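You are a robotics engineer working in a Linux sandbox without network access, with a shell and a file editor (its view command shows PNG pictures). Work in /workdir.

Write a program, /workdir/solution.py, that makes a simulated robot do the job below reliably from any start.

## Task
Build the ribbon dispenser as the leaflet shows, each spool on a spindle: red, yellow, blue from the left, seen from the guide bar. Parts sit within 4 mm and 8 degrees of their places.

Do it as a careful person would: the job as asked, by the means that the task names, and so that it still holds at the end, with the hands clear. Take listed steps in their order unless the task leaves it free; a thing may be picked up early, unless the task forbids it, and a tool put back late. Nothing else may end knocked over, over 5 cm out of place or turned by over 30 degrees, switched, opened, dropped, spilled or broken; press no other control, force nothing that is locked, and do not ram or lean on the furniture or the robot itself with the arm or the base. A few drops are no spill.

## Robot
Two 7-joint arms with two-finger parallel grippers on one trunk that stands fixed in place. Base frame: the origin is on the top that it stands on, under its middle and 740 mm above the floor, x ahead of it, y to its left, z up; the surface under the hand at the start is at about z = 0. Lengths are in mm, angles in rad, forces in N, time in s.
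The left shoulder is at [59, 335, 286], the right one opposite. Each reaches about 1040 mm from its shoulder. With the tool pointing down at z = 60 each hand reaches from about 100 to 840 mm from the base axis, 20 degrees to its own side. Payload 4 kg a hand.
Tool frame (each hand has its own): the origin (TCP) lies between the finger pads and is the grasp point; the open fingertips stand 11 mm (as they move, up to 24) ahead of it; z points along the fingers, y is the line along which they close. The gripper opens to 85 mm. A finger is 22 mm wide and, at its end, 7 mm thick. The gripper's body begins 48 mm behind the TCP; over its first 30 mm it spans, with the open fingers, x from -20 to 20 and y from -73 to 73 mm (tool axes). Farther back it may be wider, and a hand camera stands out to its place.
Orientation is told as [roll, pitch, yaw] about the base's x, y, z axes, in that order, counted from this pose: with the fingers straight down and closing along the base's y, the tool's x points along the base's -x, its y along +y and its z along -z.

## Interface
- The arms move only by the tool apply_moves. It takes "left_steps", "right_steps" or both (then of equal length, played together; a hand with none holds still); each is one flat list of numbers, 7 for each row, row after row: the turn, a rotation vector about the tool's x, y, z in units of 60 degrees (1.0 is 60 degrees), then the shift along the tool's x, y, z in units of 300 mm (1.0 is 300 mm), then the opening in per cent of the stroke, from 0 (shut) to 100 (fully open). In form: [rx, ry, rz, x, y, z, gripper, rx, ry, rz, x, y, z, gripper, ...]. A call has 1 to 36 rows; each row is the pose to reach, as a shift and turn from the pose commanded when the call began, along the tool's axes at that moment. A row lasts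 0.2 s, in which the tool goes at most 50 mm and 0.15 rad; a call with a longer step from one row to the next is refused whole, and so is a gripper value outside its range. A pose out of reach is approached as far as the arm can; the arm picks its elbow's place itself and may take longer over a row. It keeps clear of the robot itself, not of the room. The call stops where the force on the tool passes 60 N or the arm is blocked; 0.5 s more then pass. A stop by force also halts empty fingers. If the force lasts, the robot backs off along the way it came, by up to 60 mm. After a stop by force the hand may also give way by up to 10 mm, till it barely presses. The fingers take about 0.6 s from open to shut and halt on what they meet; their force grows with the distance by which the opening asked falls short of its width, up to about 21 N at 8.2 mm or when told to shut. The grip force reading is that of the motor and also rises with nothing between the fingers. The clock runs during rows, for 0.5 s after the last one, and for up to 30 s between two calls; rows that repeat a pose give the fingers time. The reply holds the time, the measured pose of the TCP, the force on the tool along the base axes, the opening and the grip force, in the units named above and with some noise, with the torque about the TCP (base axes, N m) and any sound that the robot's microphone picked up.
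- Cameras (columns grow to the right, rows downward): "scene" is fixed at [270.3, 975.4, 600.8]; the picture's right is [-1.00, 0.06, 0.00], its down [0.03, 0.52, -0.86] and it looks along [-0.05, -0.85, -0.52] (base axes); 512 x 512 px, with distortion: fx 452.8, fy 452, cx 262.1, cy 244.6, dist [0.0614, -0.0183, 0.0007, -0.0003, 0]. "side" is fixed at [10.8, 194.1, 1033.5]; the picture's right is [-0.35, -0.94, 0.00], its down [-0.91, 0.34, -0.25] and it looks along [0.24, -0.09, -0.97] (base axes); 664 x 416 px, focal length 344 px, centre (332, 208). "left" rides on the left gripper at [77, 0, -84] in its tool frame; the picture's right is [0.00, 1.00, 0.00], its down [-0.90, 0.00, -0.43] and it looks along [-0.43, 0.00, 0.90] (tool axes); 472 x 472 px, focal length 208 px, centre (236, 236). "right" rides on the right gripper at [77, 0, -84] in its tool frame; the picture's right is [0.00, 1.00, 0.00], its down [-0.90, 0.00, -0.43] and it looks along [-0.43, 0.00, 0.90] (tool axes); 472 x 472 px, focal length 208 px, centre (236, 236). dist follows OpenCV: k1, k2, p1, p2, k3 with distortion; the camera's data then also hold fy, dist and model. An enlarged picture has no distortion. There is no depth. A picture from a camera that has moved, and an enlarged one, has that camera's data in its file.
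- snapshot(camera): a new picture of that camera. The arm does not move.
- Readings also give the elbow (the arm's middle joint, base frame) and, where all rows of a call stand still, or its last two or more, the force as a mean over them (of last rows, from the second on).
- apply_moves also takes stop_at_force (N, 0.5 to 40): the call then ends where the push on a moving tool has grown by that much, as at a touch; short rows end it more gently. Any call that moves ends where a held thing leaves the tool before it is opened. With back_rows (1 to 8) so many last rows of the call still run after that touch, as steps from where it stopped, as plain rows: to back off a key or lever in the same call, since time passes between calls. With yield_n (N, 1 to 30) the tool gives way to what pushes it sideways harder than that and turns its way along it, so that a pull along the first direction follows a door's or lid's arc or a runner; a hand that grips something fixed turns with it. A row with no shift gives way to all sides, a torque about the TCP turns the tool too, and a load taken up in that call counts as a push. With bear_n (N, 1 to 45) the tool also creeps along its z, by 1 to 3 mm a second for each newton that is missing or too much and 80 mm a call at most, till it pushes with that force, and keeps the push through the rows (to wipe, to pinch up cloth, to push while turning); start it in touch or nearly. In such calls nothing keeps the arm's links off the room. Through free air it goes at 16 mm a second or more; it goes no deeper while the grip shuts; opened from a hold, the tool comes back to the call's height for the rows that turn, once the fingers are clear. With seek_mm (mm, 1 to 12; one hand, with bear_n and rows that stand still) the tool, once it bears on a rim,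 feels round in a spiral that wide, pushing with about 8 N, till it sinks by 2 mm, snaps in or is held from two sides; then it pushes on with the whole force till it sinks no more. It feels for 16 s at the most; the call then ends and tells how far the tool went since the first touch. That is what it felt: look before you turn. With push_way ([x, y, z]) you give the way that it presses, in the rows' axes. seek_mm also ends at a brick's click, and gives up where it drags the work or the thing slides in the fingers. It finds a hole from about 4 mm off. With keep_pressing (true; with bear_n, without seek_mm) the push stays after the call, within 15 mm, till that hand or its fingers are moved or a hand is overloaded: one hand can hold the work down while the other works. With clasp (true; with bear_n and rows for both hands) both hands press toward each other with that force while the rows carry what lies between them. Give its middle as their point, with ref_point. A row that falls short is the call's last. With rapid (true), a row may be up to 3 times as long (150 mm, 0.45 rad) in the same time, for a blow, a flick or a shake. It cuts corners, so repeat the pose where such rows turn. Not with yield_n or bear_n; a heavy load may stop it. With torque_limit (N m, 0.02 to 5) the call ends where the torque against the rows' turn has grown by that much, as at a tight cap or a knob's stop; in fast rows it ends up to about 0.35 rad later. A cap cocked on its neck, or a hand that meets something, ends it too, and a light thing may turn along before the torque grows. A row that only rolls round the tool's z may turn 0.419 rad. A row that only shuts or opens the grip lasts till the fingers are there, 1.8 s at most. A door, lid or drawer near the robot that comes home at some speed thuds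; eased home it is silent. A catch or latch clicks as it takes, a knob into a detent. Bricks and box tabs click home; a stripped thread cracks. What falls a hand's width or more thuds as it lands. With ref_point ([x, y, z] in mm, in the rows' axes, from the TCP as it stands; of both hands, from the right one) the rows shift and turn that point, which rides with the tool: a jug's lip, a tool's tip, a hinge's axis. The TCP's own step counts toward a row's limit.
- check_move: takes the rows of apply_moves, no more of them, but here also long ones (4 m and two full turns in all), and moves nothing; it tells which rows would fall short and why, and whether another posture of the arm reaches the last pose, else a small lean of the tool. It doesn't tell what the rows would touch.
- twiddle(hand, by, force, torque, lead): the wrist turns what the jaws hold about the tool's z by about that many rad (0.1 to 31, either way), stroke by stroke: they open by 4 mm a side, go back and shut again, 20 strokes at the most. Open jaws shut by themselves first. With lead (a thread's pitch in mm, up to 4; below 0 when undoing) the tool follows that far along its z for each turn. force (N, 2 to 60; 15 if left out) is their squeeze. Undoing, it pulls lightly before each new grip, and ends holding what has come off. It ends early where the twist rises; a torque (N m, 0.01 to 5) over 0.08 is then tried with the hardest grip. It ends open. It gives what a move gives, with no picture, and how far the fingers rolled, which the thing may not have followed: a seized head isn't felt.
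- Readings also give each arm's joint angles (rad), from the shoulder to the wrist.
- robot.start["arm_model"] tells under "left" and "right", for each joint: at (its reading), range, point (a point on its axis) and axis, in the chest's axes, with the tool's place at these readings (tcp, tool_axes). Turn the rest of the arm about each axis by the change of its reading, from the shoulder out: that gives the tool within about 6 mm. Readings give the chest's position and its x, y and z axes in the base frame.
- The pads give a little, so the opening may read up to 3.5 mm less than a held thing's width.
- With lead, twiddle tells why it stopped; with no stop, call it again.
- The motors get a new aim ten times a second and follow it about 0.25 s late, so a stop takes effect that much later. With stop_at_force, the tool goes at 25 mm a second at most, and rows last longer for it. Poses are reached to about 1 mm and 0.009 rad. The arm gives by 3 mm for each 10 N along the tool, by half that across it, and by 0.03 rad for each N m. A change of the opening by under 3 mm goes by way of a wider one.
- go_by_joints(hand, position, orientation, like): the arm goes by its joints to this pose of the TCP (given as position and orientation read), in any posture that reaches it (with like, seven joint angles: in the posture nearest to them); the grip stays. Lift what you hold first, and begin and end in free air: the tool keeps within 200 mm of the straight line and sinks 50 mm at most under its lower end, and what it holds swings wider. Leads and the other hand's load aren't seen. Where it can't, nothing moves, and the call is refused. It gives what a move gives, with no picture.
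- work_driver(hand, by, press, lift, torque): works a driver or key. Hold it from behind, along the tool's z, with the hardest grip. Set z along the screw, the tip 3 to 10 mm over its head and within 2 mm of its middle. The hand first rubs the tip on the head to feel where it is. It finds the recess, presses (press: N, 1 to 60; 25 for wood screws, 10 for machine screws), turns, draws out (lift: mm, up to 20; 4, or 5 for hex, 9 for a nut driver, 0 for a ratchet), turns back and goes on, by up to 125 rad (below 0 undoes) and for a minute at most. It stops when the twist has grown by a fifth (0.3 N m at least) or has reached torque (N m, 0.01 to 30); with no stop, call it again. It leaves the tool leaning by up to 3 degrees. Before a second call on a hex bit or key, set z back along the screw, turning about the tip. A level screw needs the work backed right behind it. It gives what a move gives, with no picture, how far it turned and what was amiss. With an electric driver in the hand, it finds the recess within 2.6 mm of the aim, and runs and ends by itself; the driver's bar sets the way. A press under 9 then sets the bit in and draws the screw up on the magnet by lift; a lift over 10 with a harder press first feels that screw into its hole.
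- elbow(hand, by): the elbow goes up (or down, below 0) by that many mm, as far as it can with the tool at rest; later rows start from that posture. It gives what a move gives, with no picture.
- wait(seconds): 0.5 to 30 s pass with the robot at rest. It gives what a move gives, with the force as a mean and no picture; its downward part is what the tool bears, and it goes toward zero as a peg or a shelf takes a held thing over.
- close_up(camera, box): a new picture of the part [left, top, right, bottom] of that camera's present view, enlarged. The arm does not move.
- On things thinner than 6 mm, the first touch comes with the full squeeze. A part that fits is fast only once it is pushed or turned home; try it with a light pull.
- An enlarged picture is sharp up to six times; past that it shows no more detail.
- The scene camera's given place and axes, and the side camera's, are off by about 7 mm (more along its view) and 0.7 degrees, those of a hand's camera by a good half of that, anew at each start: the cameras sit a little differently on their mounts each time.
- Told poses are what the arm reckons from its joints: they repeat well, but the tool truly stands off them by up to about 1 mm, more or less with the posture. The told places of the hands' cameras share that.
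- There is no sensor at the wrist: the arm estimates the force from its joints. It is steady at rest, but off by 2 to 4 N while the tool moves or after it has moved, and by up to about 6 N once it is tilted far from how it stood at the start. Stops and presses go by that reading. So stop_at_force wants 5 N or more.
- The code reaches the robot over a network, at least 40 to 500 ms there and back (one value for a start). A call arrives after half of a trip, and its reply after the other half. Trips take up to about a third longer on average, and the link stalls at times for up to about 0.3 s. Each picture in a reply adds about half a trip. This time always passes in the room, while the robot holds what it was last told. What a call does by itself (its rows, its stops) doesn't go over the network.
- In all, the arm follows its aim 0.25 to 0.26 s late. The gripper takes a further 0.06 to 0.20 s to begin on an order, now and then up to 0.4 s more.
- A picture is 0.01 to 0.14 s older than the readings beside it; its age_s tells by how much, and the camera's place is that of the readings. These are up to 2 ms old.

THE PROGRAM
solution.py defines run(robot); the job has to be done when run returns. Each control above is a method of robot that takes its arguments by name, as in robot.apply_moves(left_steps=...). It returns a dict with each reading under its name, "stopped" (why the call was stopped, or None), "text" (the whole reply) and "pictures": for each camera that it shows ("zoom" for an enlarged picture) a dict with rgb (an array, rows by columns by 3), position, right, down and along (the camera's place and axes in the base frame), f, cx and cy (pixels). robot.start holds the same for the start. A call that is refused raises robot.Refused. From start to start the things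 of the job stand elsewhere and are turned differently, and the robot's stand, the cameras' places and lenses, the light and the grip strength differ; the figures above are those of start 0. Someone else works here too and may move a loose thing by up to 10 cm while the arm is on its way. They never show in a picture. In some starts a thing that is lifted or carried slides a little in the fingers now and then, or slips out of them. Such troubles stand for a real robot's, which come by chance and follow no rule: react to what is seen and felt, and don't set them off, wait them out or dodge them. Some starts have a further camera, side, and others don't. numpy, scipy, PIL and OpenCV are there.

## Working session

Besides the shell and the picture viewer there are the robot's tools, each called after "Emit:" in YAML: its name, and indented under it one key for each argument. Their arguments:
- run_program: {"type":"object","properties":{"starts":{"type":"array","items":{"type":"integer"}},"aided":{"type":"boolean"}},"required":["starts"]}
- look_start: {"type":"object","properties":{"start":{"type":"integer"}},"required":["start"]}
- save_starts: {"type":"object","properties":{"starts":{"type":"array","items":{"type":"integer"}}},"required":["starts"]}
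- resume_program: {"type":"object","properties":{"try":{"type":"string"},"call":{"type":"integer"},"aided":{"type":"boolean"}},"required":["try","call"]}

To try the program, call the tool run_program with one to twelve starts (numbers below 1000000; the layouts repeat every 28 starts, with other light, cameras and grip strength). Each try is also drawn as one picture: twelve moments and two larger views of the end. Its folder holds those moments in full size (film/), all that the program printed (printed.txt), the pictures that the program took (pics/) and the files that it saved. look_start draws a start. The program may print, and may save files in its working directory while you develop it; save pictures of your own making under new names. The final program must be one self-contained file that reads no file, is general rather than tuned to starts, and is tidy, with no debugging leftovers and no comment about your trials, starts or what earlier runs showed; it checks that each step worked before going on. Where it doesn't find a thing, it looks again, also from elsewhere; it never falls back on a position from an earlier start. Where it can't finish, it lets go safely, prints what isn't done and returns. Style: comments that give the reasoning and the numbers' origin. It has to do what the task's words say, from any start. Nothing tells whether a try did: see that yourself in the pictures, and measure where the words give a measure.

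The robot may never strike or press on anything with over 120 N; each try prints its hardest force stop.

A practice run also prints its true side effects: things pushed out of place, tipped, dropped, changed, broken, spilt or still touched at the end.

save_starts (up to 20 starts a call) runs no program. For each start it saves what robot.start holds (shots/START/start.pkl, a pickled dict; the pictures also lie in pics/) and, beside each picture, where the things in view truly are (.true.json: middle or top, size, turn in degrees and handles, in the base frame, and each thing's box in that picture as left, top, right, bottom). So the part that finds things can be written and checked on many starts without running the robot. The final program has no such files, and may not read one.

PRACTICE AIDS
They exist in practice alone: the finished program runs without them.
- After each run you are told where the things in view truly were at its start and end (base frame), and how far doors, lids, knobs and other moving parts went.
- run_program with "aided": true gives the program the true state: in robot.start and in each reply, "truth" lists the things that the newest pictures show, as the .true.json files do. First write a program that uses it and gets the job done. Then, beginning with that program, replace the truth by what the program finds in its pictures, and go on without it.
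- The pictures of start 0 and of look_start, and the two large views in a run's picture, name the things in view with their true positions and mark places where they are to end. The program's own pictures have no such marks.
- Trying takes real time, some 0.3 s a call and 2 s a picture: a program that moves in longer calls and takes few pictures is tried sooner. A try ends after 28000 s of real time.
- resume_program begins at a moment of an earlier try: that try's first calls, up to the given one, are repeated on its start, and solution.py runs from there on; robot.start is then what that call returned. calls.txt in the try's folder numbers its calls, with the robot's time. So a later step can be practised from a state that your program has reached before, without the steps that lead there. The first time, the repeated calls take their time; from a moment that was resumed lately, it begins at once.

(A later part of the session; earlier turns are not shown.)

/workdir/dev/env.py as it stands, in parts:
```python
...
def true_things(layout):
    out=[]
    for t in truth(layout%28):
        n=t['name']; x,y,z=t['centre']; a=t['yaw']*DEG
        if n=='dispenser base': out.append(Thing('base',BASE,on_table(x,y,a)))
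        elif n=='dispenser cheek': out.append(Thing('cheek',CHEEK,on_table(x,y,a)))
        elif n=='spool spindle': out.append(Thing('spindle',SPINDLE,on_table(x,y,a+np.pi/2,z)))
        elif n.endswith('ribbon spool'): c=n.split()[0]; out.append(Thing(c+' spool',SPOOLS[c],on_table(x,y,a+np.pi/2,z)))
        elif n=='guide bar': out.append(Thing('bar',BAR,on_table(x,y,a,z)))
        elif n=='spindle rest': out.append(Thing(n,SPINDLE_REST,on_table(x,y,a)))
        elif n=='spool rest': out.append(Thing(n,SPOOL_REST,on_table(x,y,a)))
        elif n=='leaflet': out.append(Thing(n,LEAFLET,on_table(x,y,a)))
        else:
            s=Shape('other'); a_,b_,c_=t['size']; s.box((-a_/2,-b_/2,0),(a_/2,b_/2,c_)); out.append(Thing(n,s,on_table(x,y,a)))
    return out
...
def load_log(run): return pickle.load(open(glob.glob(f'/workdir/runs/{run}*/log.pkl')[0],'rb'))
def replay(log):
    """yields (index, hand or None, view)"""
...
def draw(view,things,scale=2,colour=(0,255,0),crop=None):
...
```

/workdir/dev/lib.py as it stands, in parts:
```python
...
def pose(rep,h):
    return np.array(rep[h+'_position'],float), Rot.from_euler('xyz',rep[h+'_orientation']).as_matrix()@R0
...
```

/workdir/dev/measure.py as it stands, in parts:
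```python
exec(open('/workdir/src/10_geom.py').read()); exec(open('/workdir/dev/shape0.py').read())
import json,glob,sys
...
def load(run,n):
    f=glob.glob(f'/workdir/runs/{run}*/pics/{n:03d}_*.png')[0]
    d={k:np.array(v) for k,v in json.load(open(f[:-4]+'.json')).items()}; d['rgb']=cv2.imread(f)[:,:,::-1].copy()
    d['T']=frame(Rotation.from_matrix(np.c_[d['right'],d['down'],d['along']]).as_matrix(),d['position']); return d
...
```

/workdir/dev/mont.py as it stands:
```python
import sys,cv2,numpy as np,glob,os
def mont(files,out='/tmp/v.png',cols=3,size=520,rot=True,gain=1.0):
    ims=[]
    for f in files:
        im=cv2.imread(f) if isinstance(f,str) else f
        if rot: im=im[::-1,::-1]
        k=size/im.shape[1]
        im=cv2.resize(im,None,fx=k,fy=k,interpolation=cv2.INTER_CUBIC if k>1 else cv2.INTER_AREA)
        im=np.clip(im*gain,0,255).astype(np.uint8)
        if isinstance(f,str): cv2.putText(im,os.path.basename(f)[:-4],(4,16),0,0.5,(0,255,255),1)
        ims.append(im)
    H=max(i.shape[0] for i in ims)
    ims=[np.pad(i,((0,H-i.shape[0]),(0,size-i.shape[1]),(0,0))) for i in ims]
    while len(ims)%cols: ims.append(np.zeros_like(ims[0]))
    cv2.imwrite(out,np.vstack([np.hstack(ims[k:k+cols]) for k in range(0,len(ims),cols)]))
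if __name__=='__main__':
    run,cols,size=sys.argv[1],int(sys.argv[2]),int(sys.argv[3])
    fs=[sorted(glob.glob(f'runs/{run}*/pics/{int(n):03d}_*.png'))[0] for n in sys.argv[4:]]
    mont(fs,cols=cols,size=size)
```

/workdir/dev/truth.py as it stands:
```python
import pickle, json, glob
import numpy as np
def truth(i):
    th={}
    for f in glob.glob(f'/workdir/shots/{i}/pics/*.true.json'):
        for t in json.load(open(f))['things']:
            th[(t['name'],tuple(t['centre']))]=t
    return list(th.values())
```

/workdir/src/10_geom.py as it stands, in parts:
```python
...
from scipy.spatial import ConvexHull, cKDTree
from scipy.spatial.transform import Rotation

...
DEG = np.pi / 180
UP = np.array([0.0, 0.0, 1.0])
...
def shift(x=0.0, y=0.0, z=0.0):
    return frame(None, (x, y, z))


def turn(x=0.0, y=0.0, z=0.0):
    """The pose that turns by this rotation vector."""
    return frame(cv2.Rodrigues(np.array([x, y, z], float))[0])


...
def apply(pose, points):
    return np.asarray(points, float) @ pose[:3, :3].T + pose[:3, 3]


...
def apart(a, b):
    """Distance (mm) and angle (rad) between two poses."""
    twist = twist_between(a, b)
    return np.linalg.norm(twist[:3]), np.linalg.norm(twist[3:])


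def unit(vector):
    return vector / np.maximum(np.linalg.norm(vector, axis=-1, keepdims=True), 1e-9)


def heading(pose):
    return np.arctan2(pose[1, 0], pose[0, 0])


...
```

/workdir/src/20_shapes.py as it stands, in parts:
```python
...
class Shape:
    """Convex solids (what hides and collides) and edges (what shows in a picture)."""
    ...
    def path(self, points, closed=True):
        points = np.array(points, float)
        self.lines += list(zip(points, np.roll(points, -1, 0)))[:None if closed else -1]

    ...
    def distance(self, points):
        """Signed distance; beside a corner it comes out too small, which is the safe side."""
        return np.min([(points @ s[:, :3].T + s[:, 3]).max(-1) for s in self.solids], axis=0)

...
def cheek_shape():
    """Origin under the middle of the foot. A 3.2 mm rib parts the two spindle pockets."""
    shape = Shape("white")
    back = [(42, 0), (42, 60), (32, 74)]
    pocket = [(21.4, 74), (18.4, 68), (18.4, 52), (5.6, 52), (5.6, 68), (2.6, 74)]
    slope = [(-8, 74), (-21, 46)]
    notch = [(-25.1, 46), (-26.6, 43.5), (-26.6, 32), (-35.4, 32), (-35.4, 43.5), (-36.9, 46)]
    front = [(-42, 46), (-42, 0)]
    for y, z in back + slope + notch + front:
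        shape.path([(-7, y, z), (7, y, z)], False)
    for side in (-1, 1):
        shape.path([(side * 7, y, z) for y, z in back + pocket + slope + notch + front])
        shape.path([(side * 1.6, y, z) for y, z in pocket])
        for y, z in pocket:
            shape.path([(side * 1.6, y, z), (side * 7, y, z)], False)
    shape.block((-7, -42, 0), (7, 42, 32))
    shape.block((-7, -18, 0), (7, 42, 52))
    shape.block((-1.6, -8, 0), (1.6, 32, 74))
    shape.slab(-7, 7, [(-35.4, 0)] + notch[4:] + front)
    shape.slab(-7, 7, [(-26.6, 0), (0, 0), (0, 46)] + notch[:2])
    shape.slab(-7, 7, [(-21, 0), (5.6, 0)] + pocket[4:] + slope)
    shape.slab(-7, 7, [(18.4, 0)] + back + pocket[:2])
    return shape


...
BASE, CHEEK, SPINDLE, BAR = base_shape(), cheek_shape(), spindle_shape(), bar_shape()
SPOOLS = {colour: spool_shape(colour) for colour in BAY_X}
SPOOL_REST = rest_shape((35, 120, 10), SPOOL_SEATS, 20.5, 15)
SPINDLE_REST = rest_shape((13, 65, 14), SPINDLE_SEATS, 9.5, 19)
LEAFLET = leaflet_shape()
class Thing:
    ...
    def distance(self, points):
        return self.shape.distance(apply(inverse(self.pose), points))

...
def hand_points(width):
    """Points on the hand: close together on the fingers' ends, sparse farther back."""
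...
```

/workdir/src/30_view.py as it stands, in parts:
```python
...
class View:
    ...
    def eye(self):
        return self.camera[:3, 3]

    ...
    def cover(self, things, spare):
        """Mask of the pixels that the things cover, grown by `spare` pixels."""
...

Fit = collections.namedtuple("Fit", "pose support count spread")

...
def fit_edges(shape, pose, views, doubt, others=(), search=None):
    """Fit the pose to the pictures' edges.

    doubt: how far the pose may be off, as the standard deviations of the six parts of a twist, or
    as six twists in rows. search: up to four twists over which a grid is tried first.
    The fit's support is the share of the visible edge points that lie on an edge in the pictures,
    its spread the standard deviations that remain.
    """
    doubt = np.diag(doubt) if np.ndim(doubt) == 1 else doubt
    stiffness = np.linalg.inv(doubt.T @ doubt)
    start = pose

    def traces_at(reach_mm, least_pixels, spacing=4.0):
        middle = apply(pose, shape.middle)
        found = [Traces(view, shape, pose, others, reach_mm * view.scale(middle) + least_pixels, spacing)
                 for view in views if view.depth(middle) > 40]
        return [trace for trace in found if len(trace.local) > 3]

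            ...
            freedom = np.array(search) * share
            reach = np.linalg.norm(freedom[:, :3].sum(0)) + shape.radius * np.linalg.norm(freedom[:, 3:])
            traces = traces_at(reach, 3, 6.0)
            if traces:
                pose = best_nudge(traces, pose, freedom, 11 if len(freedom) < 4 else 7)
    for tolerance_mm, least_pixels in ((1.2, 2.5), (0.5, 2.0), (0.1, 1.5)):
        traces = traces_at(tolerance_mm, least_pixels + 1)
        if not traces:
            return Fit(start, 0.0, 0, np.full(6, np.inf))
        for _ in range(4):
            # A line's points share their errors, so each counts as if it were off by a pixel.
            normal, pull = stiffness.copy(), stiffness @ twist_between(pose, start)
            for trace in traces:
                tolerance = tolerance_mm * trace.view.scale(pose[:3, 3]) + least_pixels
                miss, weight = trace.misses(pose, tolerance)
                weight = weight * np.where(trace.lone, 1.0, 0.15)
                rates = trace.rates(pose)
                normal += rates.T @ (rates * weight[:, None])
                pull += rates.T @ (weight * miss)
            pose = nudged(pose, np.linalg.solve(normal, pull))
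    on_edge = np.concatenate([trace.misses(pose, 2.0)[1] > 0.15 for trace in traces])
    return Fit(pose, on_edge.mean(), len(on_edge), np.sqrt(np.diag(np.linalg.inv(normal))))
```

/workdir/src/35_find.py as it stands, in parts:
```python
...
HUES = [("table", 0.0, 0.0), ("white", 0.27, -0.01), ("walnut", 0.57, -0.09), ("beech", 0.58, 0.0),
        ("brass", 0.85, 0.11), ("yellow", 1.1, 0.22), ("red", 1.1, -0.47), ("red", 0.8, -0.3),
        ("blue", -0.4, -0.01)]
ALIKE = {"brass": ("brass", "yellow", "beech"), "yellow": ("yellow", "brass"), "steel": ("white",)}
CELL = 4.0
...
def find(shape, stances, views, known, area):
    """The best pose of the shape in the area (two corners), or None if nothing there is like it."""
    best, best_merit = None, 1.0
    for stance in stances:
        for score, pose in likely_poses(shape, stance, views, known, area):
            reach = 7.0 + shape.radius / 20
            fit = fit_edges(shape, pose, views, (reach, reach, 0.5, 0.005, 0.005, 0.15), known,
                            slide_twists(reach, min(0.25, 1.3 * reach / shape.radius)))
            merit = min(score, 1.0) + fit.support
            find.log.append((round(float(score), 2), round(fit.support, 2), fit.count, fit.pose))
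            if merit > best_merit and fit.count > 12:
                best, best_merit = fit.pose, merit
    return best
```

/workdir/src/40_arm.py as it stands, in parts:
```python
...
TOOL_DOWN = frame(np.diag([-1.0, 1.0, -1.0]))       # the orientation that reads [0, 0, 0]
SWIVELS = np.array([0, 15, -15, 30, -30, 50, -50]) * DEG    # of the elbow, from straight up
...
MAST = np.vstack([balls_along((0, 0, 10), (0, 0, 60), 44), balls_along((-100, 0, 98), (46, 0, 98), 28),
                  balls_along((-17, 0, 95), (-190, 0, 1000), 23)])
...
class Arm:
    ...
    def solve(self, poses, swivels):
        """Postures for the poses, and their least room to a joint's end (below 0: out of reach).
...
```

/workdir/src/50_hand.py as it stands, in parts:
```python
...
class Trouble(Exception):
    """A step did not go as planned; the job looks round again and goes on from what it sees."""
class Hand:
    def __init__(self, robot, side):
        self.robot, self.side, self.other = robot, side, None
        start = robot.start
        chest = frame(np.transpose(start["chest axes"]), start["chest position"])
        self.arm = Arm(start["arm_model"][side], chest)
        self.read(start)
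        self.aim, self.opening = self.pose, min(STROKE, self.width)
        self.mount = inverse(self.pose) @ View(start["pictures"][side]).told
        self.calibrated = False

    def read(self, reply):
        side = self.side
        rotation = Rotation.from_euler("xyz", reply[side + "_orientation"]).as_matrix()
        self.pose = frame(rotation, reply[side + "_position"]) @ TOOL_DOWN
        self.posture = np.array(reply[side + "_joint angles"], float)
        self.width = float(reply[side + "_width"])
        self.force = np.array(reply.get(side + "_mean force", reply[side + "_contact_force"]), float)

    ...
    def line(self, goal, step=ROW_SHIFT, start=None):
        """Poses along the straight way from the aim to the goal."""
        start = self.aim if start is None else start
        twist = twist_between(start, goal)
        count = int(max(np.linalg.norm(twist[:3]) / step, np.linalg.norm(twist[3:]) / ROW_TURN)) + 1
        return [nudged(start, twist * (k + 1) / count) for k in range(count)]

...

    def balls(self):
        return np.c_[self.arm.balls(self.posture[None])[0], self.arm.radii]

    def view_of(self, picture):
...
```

View /tmp/v.png

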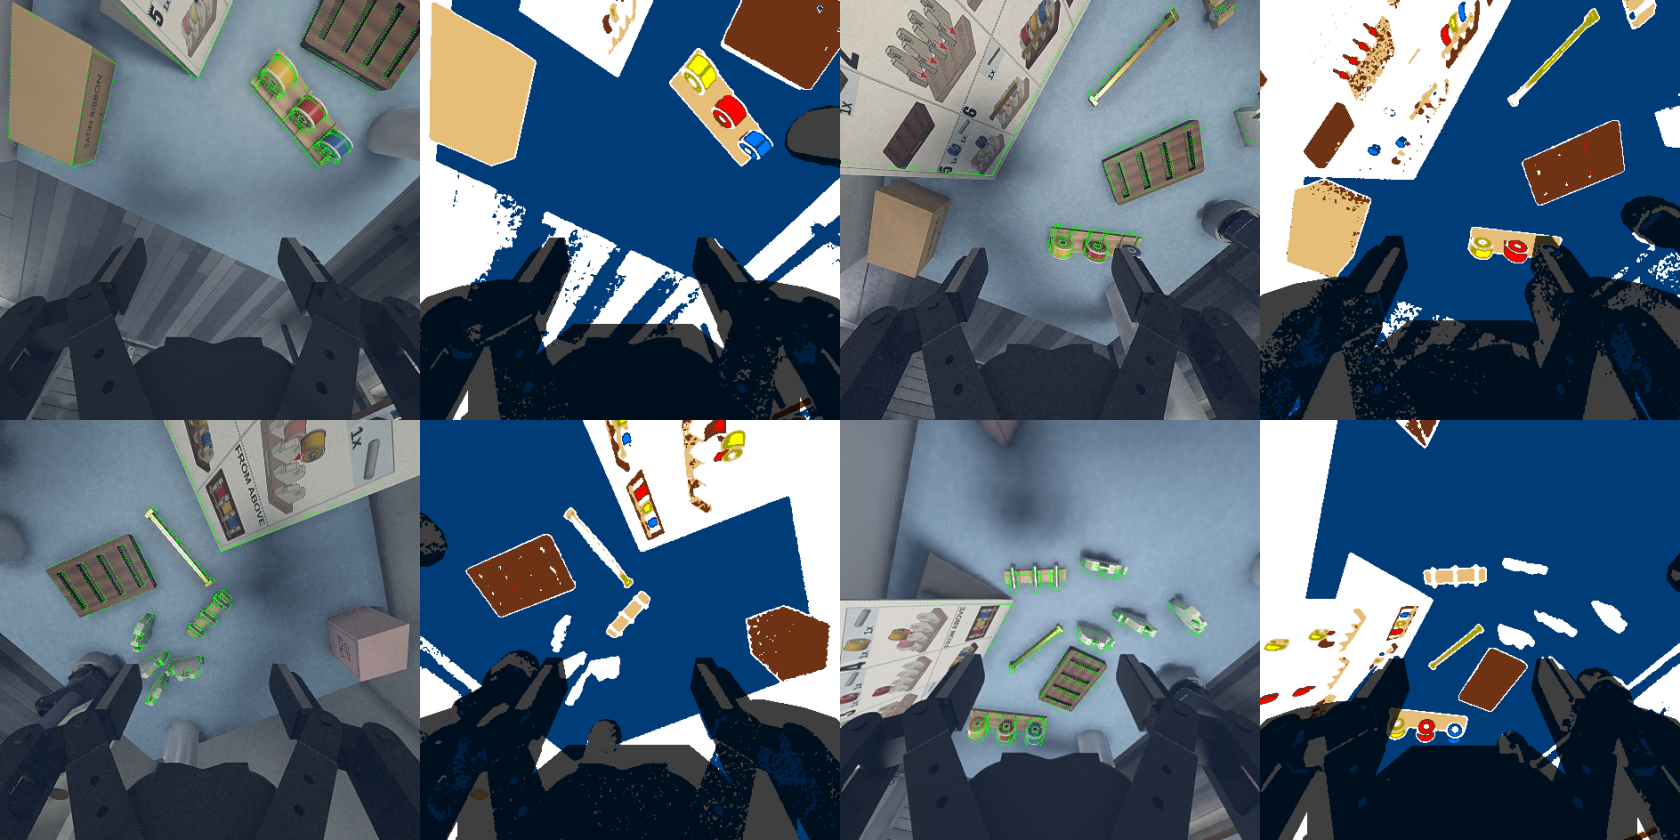

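```bash
cd /workdir && cat > /tmp/det.py <<'E'
exec(open('/workdir/dev/env.py').read())
I=np.eye(4)
seq=[('leaflet',LEAFLET,I),('base',BASE,I)]+[(c+' spool',SPOOLS[c],shift(z=38)) for c in SPOOLS]+[('spool rest',SPOOL_REST,I),('spindle rest',SPINDLE_REST,I),('bar',BAR,shift(z=10))]+[('cheek',CHEEK,I)]*5
def err(name,pose,T):
    best=None
    for t in T:
        if t.name==name:
            d=pose[:2,3]-t.pose[:2,3]; per=2*np.pi if name in('cheek','leaflet') else np.pi
            a=((heading(pose)-heading(t.pose)+per/2)%per-per/2)/DEG
            if best is None or np.hypot(*d)<best[0]: best=(np.hypot(*d),a)
    return best or (-1,0)
for k in map(int,sys.argv[1:]):
    H,views=replay(load_log(f'009_start{k}')); views=[v for v in views if v.side in H][2:]
    T=true_things(k); known=[]; t0=time.time(); line=[]
    for name,shape,st in seq:
        find.log=[]
        area=((-300,-900),(1100,900)) if name=='leaflet' else ((-60,-640),(640,640))
        p=find(shape,[st],views,known,area)
        good=[(l[0],l[1]) for l in find.log if 0<=err(name,l[3],T)[0]<10 and abs(err(name,l[3],T)[1])<12]
        bad=[(l[0],l[1]) for l in find.log if not(0<=err(name,l[3],T)[0]<10 and abs(err(name,l[3],T)[1])<12)]
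        g=max(good,key=sum,default=(0,0)); b=max(bad,key=sum,default=(0,0))
        line.append('%s %s [%.2f+%.2f|%.2f+%.2f]'%(name[:7],'--' if p is None else '%.0f/%.0f'%err(name,p,T),*g,*b))
        if p is not None: known.append(Thing(name,shape,p))
    print(k,'%.0fs'%(time.time()-t0),' '.join(line))
E
OMP_NUM_THREADS=1 python3 /tmp/det.py 200 201 202 203 > /tmp/a.txt & OMP_NUM_THREADS=1 python3 /tmp/det.py 204 205 206 207 >/tmp/b.txt; wait; cat /tmp/a.txt /tmp/b.txt
```

```text
200 13s leaflet 1/-0 [0.77+0.71|0.82+0.50] base 5/-0 [1.04+0.76|0.43+0.56] red spo 2/7 [0.58+0.72|0.58+0.70] yellow  2/10 [0.68+0.73|0.00+0.00] blue sp 3/9 [0.39+0.81|0.00+0.00] spool r 5/-0 [0.83+0.82|0.70+0.67] spindle 3/0 [0.96+0.82|0.95+0.59] bar 5/0 [0.90+0.77|0.64+0.75] cheek 3/1 [1.14+0.73|1.11+0.74] cheek 6/-1 [1.15+0.73|1.03+0.59] cheek 7/-2 [1.08+0.73|0.94+0.55] cheek 7/-2 [0.87+0.79|0.76+0.58] cheek -- [0.00+0.00|0.48+0.46]
201 12s leaflet 3/-0 [0.70+0.81|0.72+0.46] base 2/-0 [1.06+0.63|0.45+0.45] red spo 3/2 [0.61+0.75|0.00+0.00] yellow  7/-3 [0.61+0.72|0.61+0.71] blue sp 3/-0 [0.30+0.71|0.00+0.00] spool r 5/1 [0.80+0.79|0.66+0.62] spindle 2/-0 [0.88+0.86|0.00+0.00] bar 2/0 [0.58+0.69|0.00+0.00] cheek 1/-9 [0.81+0.80|0.74+0.62] cheek 3/0 [0.75+0.70|0.74+0.62] cheek 5/0 [0.64+0.92|0.73+0.59] cheek 9/2 [0.73+0.69|0.73+0.59] cheek 374/130 [0.00+0.00|0.60+0.40]
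202 12s leaflet 1/-1 [0.68+0.84|0.63+0.84] base 2/0 [1.11+0.74|0.49+0.46] red spo 1/-4 [0.62+0.89|0.00+0.00] yellow  1/-1 [0.71+0.86|0.00+0.00] blue sp 3/-0 [0.42+0.77|0.00+0.00] spool r 1/-1 [0.69+0.84|0.55+0.62] spindle 2/1 [0.78+0.82|0.00+0.00] bar 2/-0 [0.88+0.88|0.00+0.00] cheek 5/0 [1.10+0.78|0.92+0.65] cheek 3/-0 [1.05+0.75|0.92+0.65] cheek 3/-0 [0.83+0.88|0.69+0.60] cheek 3/1 [0.78+0.79|0.66+0.56] cheek -- [0.00+0.00|0.67+0.27]
203 12s leaflet 31/3 [0.00+0.00|0.81+0.48] base 7/-1 [0.97+0.66|0.47+0.51] red spo 11/0 [0.61+0.69|0.61+0.74] yellow  10/0 [0.69+0.75|0.00+0.00] blue sp 7/-1 [0.53+0.92|0.00+0.00] spool r 7/0 [0.69+0.71|0.56+0.48] spindle 4/0 [0.86+0.75|0.74+0.57] bar 1/1 [0.63+0.66|0.68+0.62] cheek 2/-1 [1.22+0.82|1.11+0.60] cheek 2/0 [1.22+0.82|1.11+0.60] cheek 4/7 [0.85+0.81|0.82+0.65] cheek 5/-1 [0.90+0.85|0.78+0.65] cheek 265/-71 [0.39+0.82|0.74+0.51]
204 13s leaflet 776/5 [0.00+0.00|0.68+1.00] base 3/0 [1.16+0.63|0.43+0.41] red spo 7/-15 [0.00+0.00|0.62+0.72] yellow  -- [0.00+0.00|0.00+0.00] blue sp 5/1 [0.41+0.77|0.00+0.00] spool r 3/-0 [0.67+0.76|0.56+0.61] spindle 4/1 [0.86+0.83|0.00+0.00] bar 5/-0 [0.89+0.73|0.00+0.00] cheek 3/3 [1.02+0.70|0.88+0.55] cheek 5/-1 [0.93+0.65|0.83+0.64] cheek 285/-142 [0.00+0.00|0.83+0.64] cheek 3/-12 [0.80+0.75|0.83+0.48] cheek 5/1 [0.78+0.74|0.83+0.48]
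205 12s leaflet 24/177 [0.00+0.00|0.81+0.43] base 8/1 [0.97+0.64|0.44+0.37] red spo 11/3 [0.00+0.00|0.55+0.69] yellow  10/4 [0.00+0.00|0.67+0.70] blue sp -- [0.00+0.00|0.00+0.00] spool r 3/0 [0.85+0.72|0.65+0.57] spindle 3/-2 [0.65+0.72|0.61+0.44] bar 3/-1 [0.49+0.73|0.43+0.73] cheek 10/-0 [0.89+0.52|0.91+0.66] cheek 11/-1 [0.89+0.52|0.82+0.65] cheek 7/-0 [0.89+0.52|0.71+0.58] cheek 9/-3 [0.89+0.52|0.79+0.49] cheek 367/85 [0.00+0.00|0.59+0.62]
206 12s leaflet 6/1 [0.80+0.65|0.80+0.42] base 4/-0 [1.08+0.76|0.45+0.42] red spo 6/-4 [0.68+0.78|0.00+0.00] yellow  1/-4 [0.78+0.80|0.00+0.00] blue sp 9/-1 [0.39+0.85|0.00+0.00] spool r 4/1 [0.75+0.80|0.63+0.61] spindle 2/1 [0.91+0.82|0.58+0.49] bar 3/1 [0.86+0.75|0.51+0.66] cheek 6/1 [1.07+0.79|1.11+0.75] cheek 14/-3 [1.06+0.66|1.11+0.75] cheek 8/-0 [1.06+0.66|0.93+0.62] cheek 6/0 [0.97+0.66|0.83+0.54] cheek 316/-45 [0.00+0.00|0.58+0.49]
207 12s leaflet 25/175 [0.00+0.00|0.64+0.71] base 5/1 [1.12+0.80|0.49+0.45] red spo 4/5 [0.59+0.73|0.00+0.00] yellow  6/0 [0.69+0.79|0.00+0.00] blue sp 4/4 [0.33+0.81|0.00+0.00] spool r 7/-0 [0.87+0.81|0.73+0.61] spindle 1/0 [0.90+0.89|0.97+0.47] bar 1/0 [0.94+0.80|0.63+0.65] cheek 0/0 [1.26+0.86|1.24+0.65] cheek 0/0 [1.26+0.86|1.24+0.65] cheek 2/2 [1.14+0.82|1.07+0.67] cheek 4/0 [0.88+0.88|0.75+0.47] cheek -- [0.00+0.00|0.52+0.36]
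```

```bash
cd /workdir && python3 - <<'E'
s=open('src/35_find.py').read()
s=s.replace('''ALIKE = {"brass": ("brass", "yellow", "beech"), "yellow": ("yellow", "brass"), "steel": ("white",)}''',
'''ALIKE = {"brass": ("brass", "yellow", "beech"), "yellow": ("yellow", "brass"), "steel": ("white",),
         "print": [name for name, _, _ in HUES[1:]]}''')
s=s.replace('''            merit = min(score, 1.0) + fit.support
''','''            merit = score + fit.support * fit.count / (fit.count + 15)
''').replace(" and fit.count > 12:",":")
open('src/35_find.py','w').write(s)
s=open('src/20_shapes.py').read()
s=s.replace('''    shape = Shape("white")
    shape.path([(-210''','''    shape = Shape("print")
    shape.path([(-210''')
open('src/20_shapes.py','w').write(s)
s=open('src/30_view.py').read()
s=s.replace('"pose support count spread"','"pose support count variance"').replace('np.full(6, np.inf))','doubt.T @ doubt)').replace('np.sqrt(np.diag(np.linalg.inv(normal))))','np.linalg.inv(normal))')
s=s.replace("its spread the standard deviations that remain.","its variance the covariance of the twist by which it may still be off.")
open('src/30_view.py','w').write(s)
E
cat > /tmp/lf.py <<'E'
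exec(open('/workdir/dev/env.py').read())
ims=[]
for k in range(200,212):
    H,views=replay(load_log(f'009_start{k}')); views=[v for v in views if v.side in H][2:]
    T=true_things(k); find.log=[]
    p=find(LEAFLET,[np.eye(4)],views,[],((-300,-900),(1100,900)))
    t=[t for t in T if t.name=='leaflet'][0]
    print(k,t.pose[:2,3],' '.join('%.2f+%.2f(%d) %.0f/%.0f |'%(a,b,c,*np.multiply(apart(q,t.pose),(1,1/DEG))) for a,b,c,q in find.log[:4]))
    if k in(203,204,207):
        vs=sorted(views,key=lambda v:-(v.cover([t],0)&~v.blocked).sum())
        ims+=[draw(v,[t],1) for v in vs[:4]]
mont(ims,cols=4,size=400,rot=False)
E
python3 /tmp/lf.py
```

```text
200 [557. 234.] 0.92+0.50(381) 9/177 | 0.87+0.71(526) 1/0 | 0.67+0.44(338) 148/107 | 0.66+0.50(286) 145/89 |
201 [526. -95.] 0.78+0.46(259) 23/179 | 0.77+0.68(495) 4/2 | 0.71+0.48(223) 205/80 | 0.67+0.59(283) 184/98 |
202 [ 435. -330.] 0.77+0.37(444) 8/170 | 0.77+0.84(479) 1/1 | 0.67+0.39(373) 130/179 | 0.65+0.50(537) 160/1 |
203 [626. -14.] 0.92+0.49(445) 18/180 | 0.85+0.53(565) 31/3 | 0.68+0.22(258) 552/79 | 0.66+0.41(370) 118/115 |
204 [ 460. -316.] 0.76+0.37(413) 22/179 | 0.75+0.66(568) 1/1 | 0.69+0.96(26) 776/5 | 0.68+0.94(49) 762/5 |
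205 [577. 265.] 0.94+0.43(431) 24/177 | 0.84+0.54(578) 8/1 | 0.66+0.24(182) 347/129 | 0.66+0.47(137) 371/118 |
206 [535. 292.] 0.96+0.39(531) 9/174 | 0.94+0.65(732) 6/1 | 0.69+0.47(447) 182/88 | 0.68+0.53(435) 176/90 |
207 [618. 236.] 0.90+0.42(322) 25/175 | 0.83+0.64(572) 3/1 | 0.64+0.71(7) 660/83 | 0.63+0.67(6) 629/83 |
208 [631. 138.] 0.89+0.46(540) 25/179 | 0.84+0.60(659) 9/2 | 0.67+0.54(348) 134/103 | 0.66+0.46(399) 129/108 |
209 [604. 218.] 0.92+0.48(519) 19/172 | 0.88+0.61(578) 11/1 | 0.68+0.55(294) 172/90 | 0.67+0.49(363) 179/84 |
210 [587. 174.] 0.84+0.43(478) 20/176 | 0.81+0.83(490) 3/1 | 0.68+0.23(418) 528/124 | 0.67+0.31(314) 566/61 |
211 [535. -75.] 0.78+0.77(410) 7/0 | 0.77+0.52(152) 16/180 | 0.70+0.47(206) 203/77 | 0.66+0.58(276) 166/98 |
```

View /tmp/v.png

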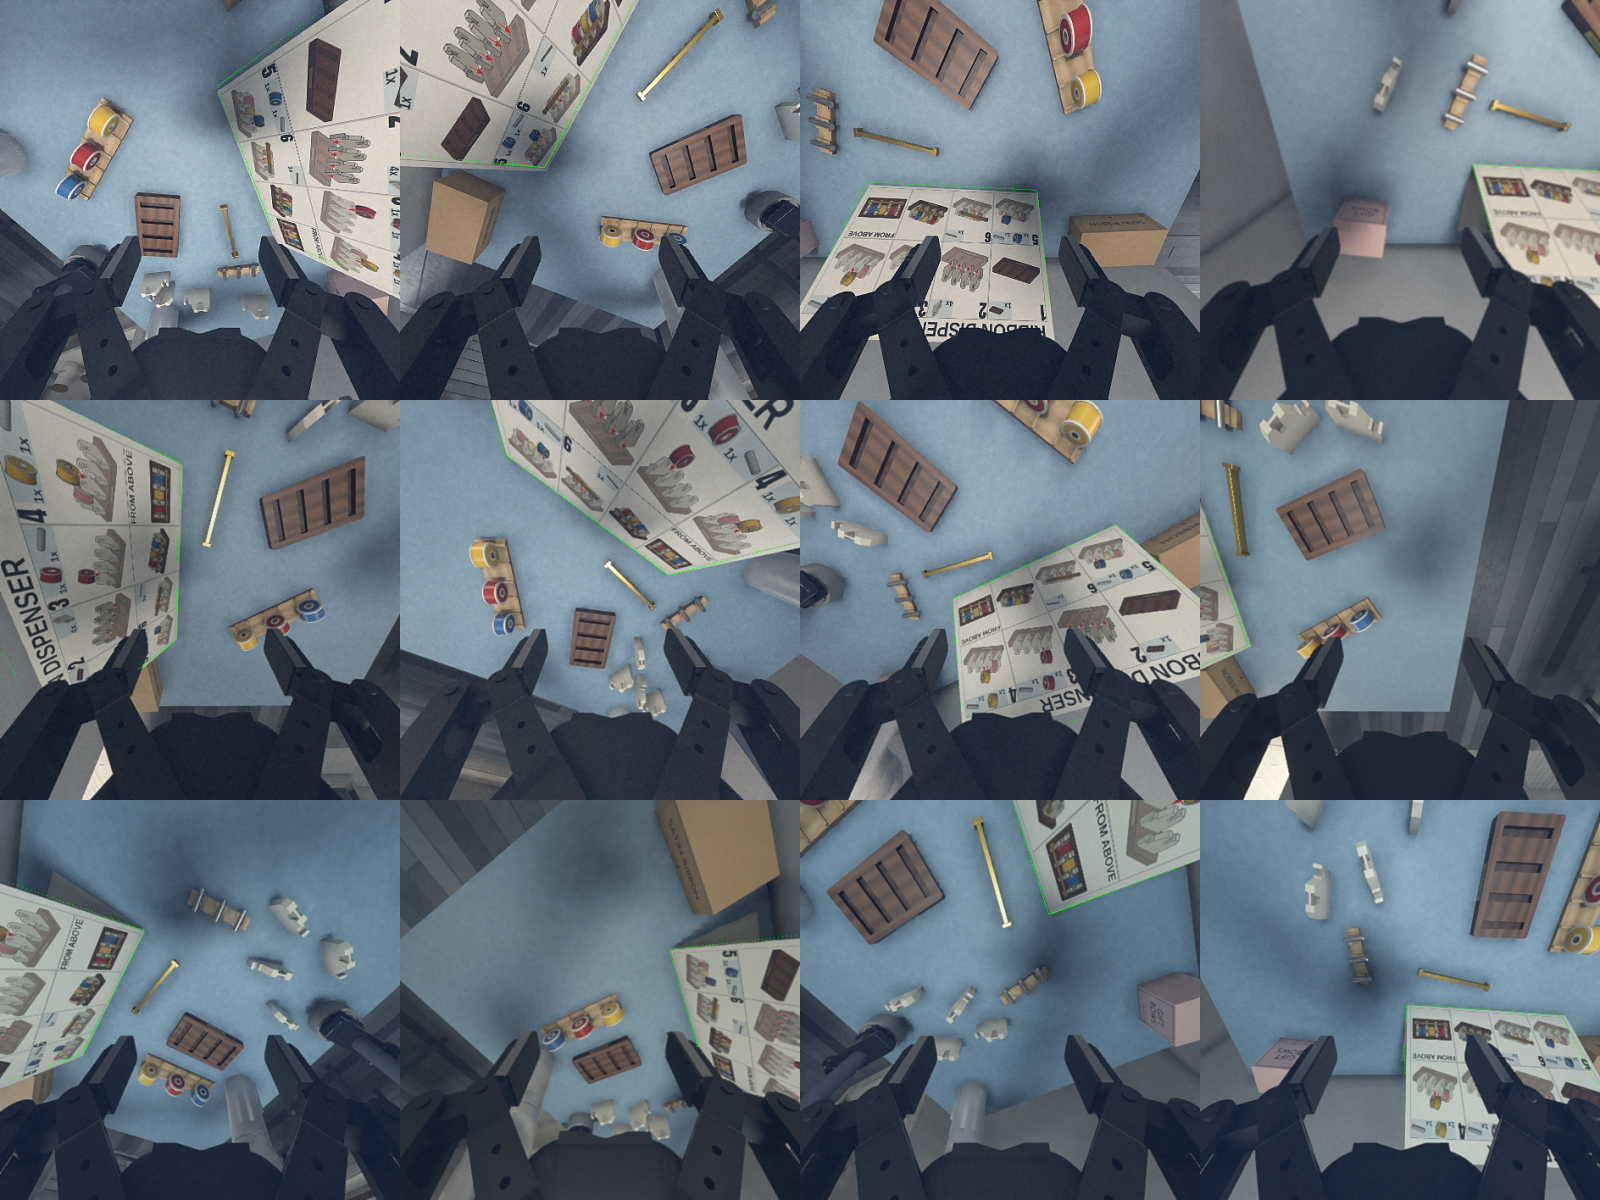

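```bash
cd /workdir && cat > src/55_scene.py <<'E'

# ----------------------------------------------------------------------------------------------
# What stands where, and ways for the arms between it. The robot keeps clear of itself but not
# of the room, so every move is checked here first.
# ----------------------------------------------------------------------------------------------

ARM_MARGIN = 6.0        # on top of the balls, which are a little larger than the links
TRAVEL_MARGIN = 16.0    # round the fingers and their load, between the places of work
NEAREST, FARTHEST = 255.0, 690.0    # how far from its column a hand can hang straight down

Way = collections.namedtuple("Way", "cost poses posture")


def thinned(points, cell):
    return points[np.unique(np.floor(points / cell), axis=0, return_index=True)[1]]


def hanging(x, y, z, yaw):
    return shift(x, y, z) @ turn(z=yaw) @ TOOL_DOWN


def outline(width, load=None):
    """Sparse points on the fingers and on what they hold (a Thing in the tool frame)."""
    points = hand_points(round(width))
    return thinned(points if load is None else np.vstack([points, apply(load.pose, load.shape.filling)]), 14)


class Scene:
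    def __init__(self):
        self.things = []
        self.fence = np.array([[0.0, 0.0, -1e4]])      # lines (a, b, c); inside, a x + b y + c < 0

    def room(self, hand, postures, points, margin, spared=(), other=None):
        """For each posture, the least room in mm that is left beyond the margins.

        points ride with the tool; other is the other arm's posture, if not its present one.
        """
        arm, partner = hand.arm, hand.other
        balls, tools = arm.balls(postures), arm.tools(postures)
        moving, far_end, near_end = arm.link_of > 1, arm.link_of > 5, arm.link_of < 4
        riding = np.einsum("pij,nj->pni", tools[:, :3, :3], points) + tools[:, None, :3, 3]
        centres = np.concatenate([balls[:, moving], riding], 1)
        radii = np.r_[arm.radii[moving] + ARM_MARGIN, np.full(len(points), margin)]
        gaps = np.minimum(centres[..., 2], -(centres[..., :2] @ self.fence[:, :2].T + self.fence[:, 2]).max(-1))
        for thing in self.things:
            near = np.linalg.norm(centres - thing.middle, axis=2) < thing.shape.radius + radii + 20
            if thing not in spared and near.any():
                gaps[near] = np.minimum(gaps[near], thing.distance(centres[near]))
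        # Against the robot itself, the fingers keep the arm's margin at least.
        fixed = np.vstack([MAST, partner.balls(other)])
        extra = np.r_[np.zeros(moving.sum()), np.full(len(points), max(0.0, 2 * ARM_MARGIN - margin))]
        robot = (cdist(centres.reshape(-1, 3), fixed[:, :3]) - fixed[:, 3]).min(1).reshape(gaps.shape)
        own = np.r_[far_end[moving], np.ones(len(points), bool)]
        for k in range(len(postures)):
            to_own = (cdist(centres[k, own], balls[k, near_end]) - arm.radii[near_end]).min(1)
            robot[k, own] = np.minimum(robot[k, own], to_own)
        return (np.minimum(gaps, robot - extra) - radii).min(1)

    def way_down(self, hand, poses, width, load=None, spared=(), margin=1.0):
        """A posture in which the hand can follow these poses, the first of them in free air.

        The cost grows as the room to obstacles and to the joints' ends gets scarce. The other
        arm is taken to be parked.
        """
        poses, parked = np.array(poses), hand.other.park
        solved, slack = hand.arm.solve(np.tile(poses, (len(SWIVELS), 1, 1)), np.repeat(SWIVELS, len(poses)))
        solved, slack = solved.reshape(len(SWIVELS), -1, 7), slack.reshape(len(SWIVELS), -1).min(1)
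        for swivel, postures, spare in zip(SWIVELS, solved, slack):
            if spare < 0.04 or np.abs(np.diff(postures, axis=0)).max(initial=0) > 0.5:
                continue
            free = self.room(hand, postures[:1], outline(width, load), TRAVEL_MARGIN, other=parked)[0]
            if free < 0:
                continue
            if self.room(hand, postures, hand_points(round(width)), margin, spared, parked).min() > 0:
                wide = self.room(hand, postures, np.zeros((0, 3)), 0, spared, parked).min()
                cost = abs(swivel) + max(0.0, 1 - wide / 20) + max(0.0, 1 - spare / 0.25)
                return Way(cost, poses, postures[0])
        return None

    def stepping_stones(self, hand, ends):
        """Postures to go by: the ends raised or drawn in and out, and rings round the column."""
        arm, poses = hand.arm, []
        tools = arm.tools(ends)
        for tool in tools:
            outward = unit((tool[:3, 3] - arm.shoulder) * (1, 1, 0))
            poses += [shift(*(out * outward + up * UP)) @ tool
                      for out in (0, 70, -70) for up in (0, 70, 160) if out or up]
        stones, slack = arm.solve(np.array(poses), np.zeros(len(poses)))
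        stones = list(stones[slack > 0])
        for radius, height in ((290, 260), (400, 260), (300, 420), (230, 600)):
            ring = hand.hanging_posture(radius, height)
            for azimuth, wrist in itertools.product(np.arange(-150, 151, 30) * DEG, ends[:, 6]):
                stones.append(np.r_[azimuth * arm.signs[0], ring[1:6], wrist])
        return np.array(stones)

    def route(self, hand, goal):
        """Postures that lead to the goal, with a clear straight line in joint space between them."""
        points = outline(hand.width, hand.load)
        ends = np.array([hand.posture, goal])
        # An end that is already closer than the margin may stay that close, but no closer.
        least = min(0.0, self.room(hand, ends, points, TRAVEL_MARGIN).min() - 2)

        def clear(a, b):
            sweep = np.abs(b - a) @ (700, 700, 500, 600, 300, 330, 130)     # mm for each rad, at most
            postures = np.linspace(a, b, int(sweep / 30) + 3)
            tools = hand.arm.tools(postures)
            track = tools[:, :3, 3]
            # What go_by_joints accepts, with some room: 200 mm off the line, 50 mm under its end.
            if np.linalg.norm(track - np.linspace(track[0], track[-1], len(track)), axis=1).max() > 150:
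                return False
            if track[:, 2].min() < min(track[0, 2], track[-1, 2]) - 35:
                return False
            if hand.load is not None and hand.load.shape in SPOOLS.values():    # its spindle is loose
                slope = np.abs((tools @ hand.load.pose)[:, 2, 0])
                if slope.max() > max(slope[0], slope[-1]) + 4 * DEG:
                    return False
            return self.room(hand, postures, points, TRAVEL_MARGIN).min() >= least

        if clear(*ends):
            return [goal]
        stones = self.stepping_stones(hand, ends)
        nodes = np.vstack([ends, stones[self.room(hand, stones, points, TRAVEL_MARGIN) > 0]])
        lengths, checked = cdist(nodes, nodes) + 0.5, set()
        for _ in range(300):        # the shortest way, with its legs checked only when it uses them
            total, before = dijkstra(lengths, indices=1, return_predecessors=True)
            if np.isinf(total[0]):
                break
            path = [0]
            while path[-1] != 1:
                path.append(before[path[-1]])
            for a, b in zip(path, path[1:]):
                if (a, b) not in checked and not clear(nodes[a], nodes[b]):
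                    lengths[a, b] = lengths[b, a] = 0       # no leg
                    break
                checked.add((a, b))
            else:
                return list(nodes[path[1:]])
        raise Trouble(f"no clear way for the {hand.side} hand")
E
python3 - <<'E'
s=open('/workdir/src/10_geom.py').read()
s=s.replace("from scipy.spatial.transform","from scipy.spatial.distance import cdist\nfrom scipy.spatial.transform")
open('/workdir/src/10_geom.py','w').write(s)
s=open('/workdir/src/50_hand.py').read()
s=s.replace('''    def balls(self):
        return np.c_[self.arm.balls(self.posture[None])[0], self.arm.radii]
''','''    def balls(self, posture=None):
        posture = self.posture if posture is None else posture
        return np.c_[self.arm.balls(posture[None])[0], self.arm.radii]

    def hanging_posture(self, radius, height, azimuth=0.0, wrist=0.0):
        """The posture with the tool straight down, this far from the column."""
        x, y = self.arm.shoulder[:2] + radius * np.array([np.cos(azimuth), np.sin(azimuth)])
        pose = shift(x, y, height) @ turn(z=azimuth + np.pi) @ TOOL_DOWN
        return np.r_[self.arm.solve(pose[None], np.zeros(1))[0][0, :6], wrist]
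''')
s=s.replace("        self.calibrated = False\n","        self.load = None        # what it holds, as a Thing in the tool frame\n        self.park = self.posture\n")
open('/workdir/src/50_hand.py','w').write(s)
s=open('/workdir/src/35_find.py').read()
s=s.replace("fit.count / (fit.count + 15)","fit.count / (fit.count + shape.radius / 3)")
open('/workdir/src/35_find.py','w').write(s)
E
cat > /tmp/t1.py <<'E'
exec(open('/workdir/dev/env.py').read())
H,v=replay([('start',{},pickle.load(open('shots/4/start.pkl','rb')))])
h=H['left']; print(h.arm.signs,h.arm.low,h.arm.high)
for az in (0,1,2,-2):
    q=h.hanging_posture(230,600,az); print(q,h.arm.tools(q[None])[0][:3].ravel())
print(len(hand_points(30)),len(outline(30)),len(h.arm.radii))
for k in range(28):
    T=true_things(k); c=[t for t in T if 'carton' in t.name]; P=[t for t in T if 'carton' not in t.name and t.name!='leaflet']
    lf=[t for t in T if t.name=='leaflet']
    print(k,len(T),'carton',int(min([t.distance(apply(p.pose,p.shape.corners)).min() for t in c for p in P],default=-1)),'leaf',int(min(lf[0].distance(apply(p.pose,p.shape.corners)).min() for p in P)),end=' | ')
E
python3 /tmp/t1.py
```

```text
[-1.  1.  1.  1.  1.  1.  1.] [-3.05 -2.2  -3.05  0.03 -3.05 -2.04 -3.05] [3.05 2.2  3.05 2.53 3.05 2.04 3.05]
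[-0.01 -0.02  0.    0.89  0.    2.27  0.  ] [  1.     0.01   0.   290.11   0.01  -1.     0.   329.9    0.    -0.    -1.   600.  ]
[-1.01 -0.02  0.    0.89  0.    2.27  0.  ] [  0.54   0.84  -0.   184.37   0.84  -0.54   0.   523.45   0.    -0.    -1.   600.  ]
[-2.01 -0.02  0.    0.89  0.    2.27  0.  ] [ -0.42   0.91  -0.   -35.62   0.91   0.42  -0.   539.05   0.    -0.    -1.   600.  ]
[ 1.99 -0.02  0.    0.89  0.    2.27  0.  ] [ -0.41  -0.91   0.   -35.62  -0.91   0.41  -0.   120.75   0.    -0.    -1.   600.  ]
1930 236 49
0 15 carton -1 leaf 29 | 1 16 carton 140 leaf 48 | 2 14 carton -1 leaf 63 | 3 15 carton -1 leaf 50 | 4 16 carton 243 leaf 42 | 5 15 carton -1 leaf 107 | 6 15 carton -1 leaf 23 | 7 16 carton 196 leaf 71 | 8 15 carton -1 leaf 51 | 9 16 carton 158 leaf 44 | 10 16 carton 218 leaf 41 | 11 16 carton 238 leaf 56 | 12 16 carton 246 leaf 73 | 13 16 carton 145 leaf 26 | 14 16 carton 201 leaf 34 | 15 15 carton -1 leaf 61 | 16 15 carton -1 leaf 113 | 17 15 carton -1 leaf 18 | 18 16 carton 177 leaf 21 | 19 16 carton 198 leaf 57 | 20 16 carton 179 leaf 67 | 21 16 carton 143 leaf 34 | 22 15 carton -1 leaf 51 | 23 15 carton -1 leaf 81 | 24 16 carton 186 leaf 35 | 25 16 carton 152 leaf 35 | 26 15 carton -1 leaf 20 | 27 15 carton -1 leaf 40 | 
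```

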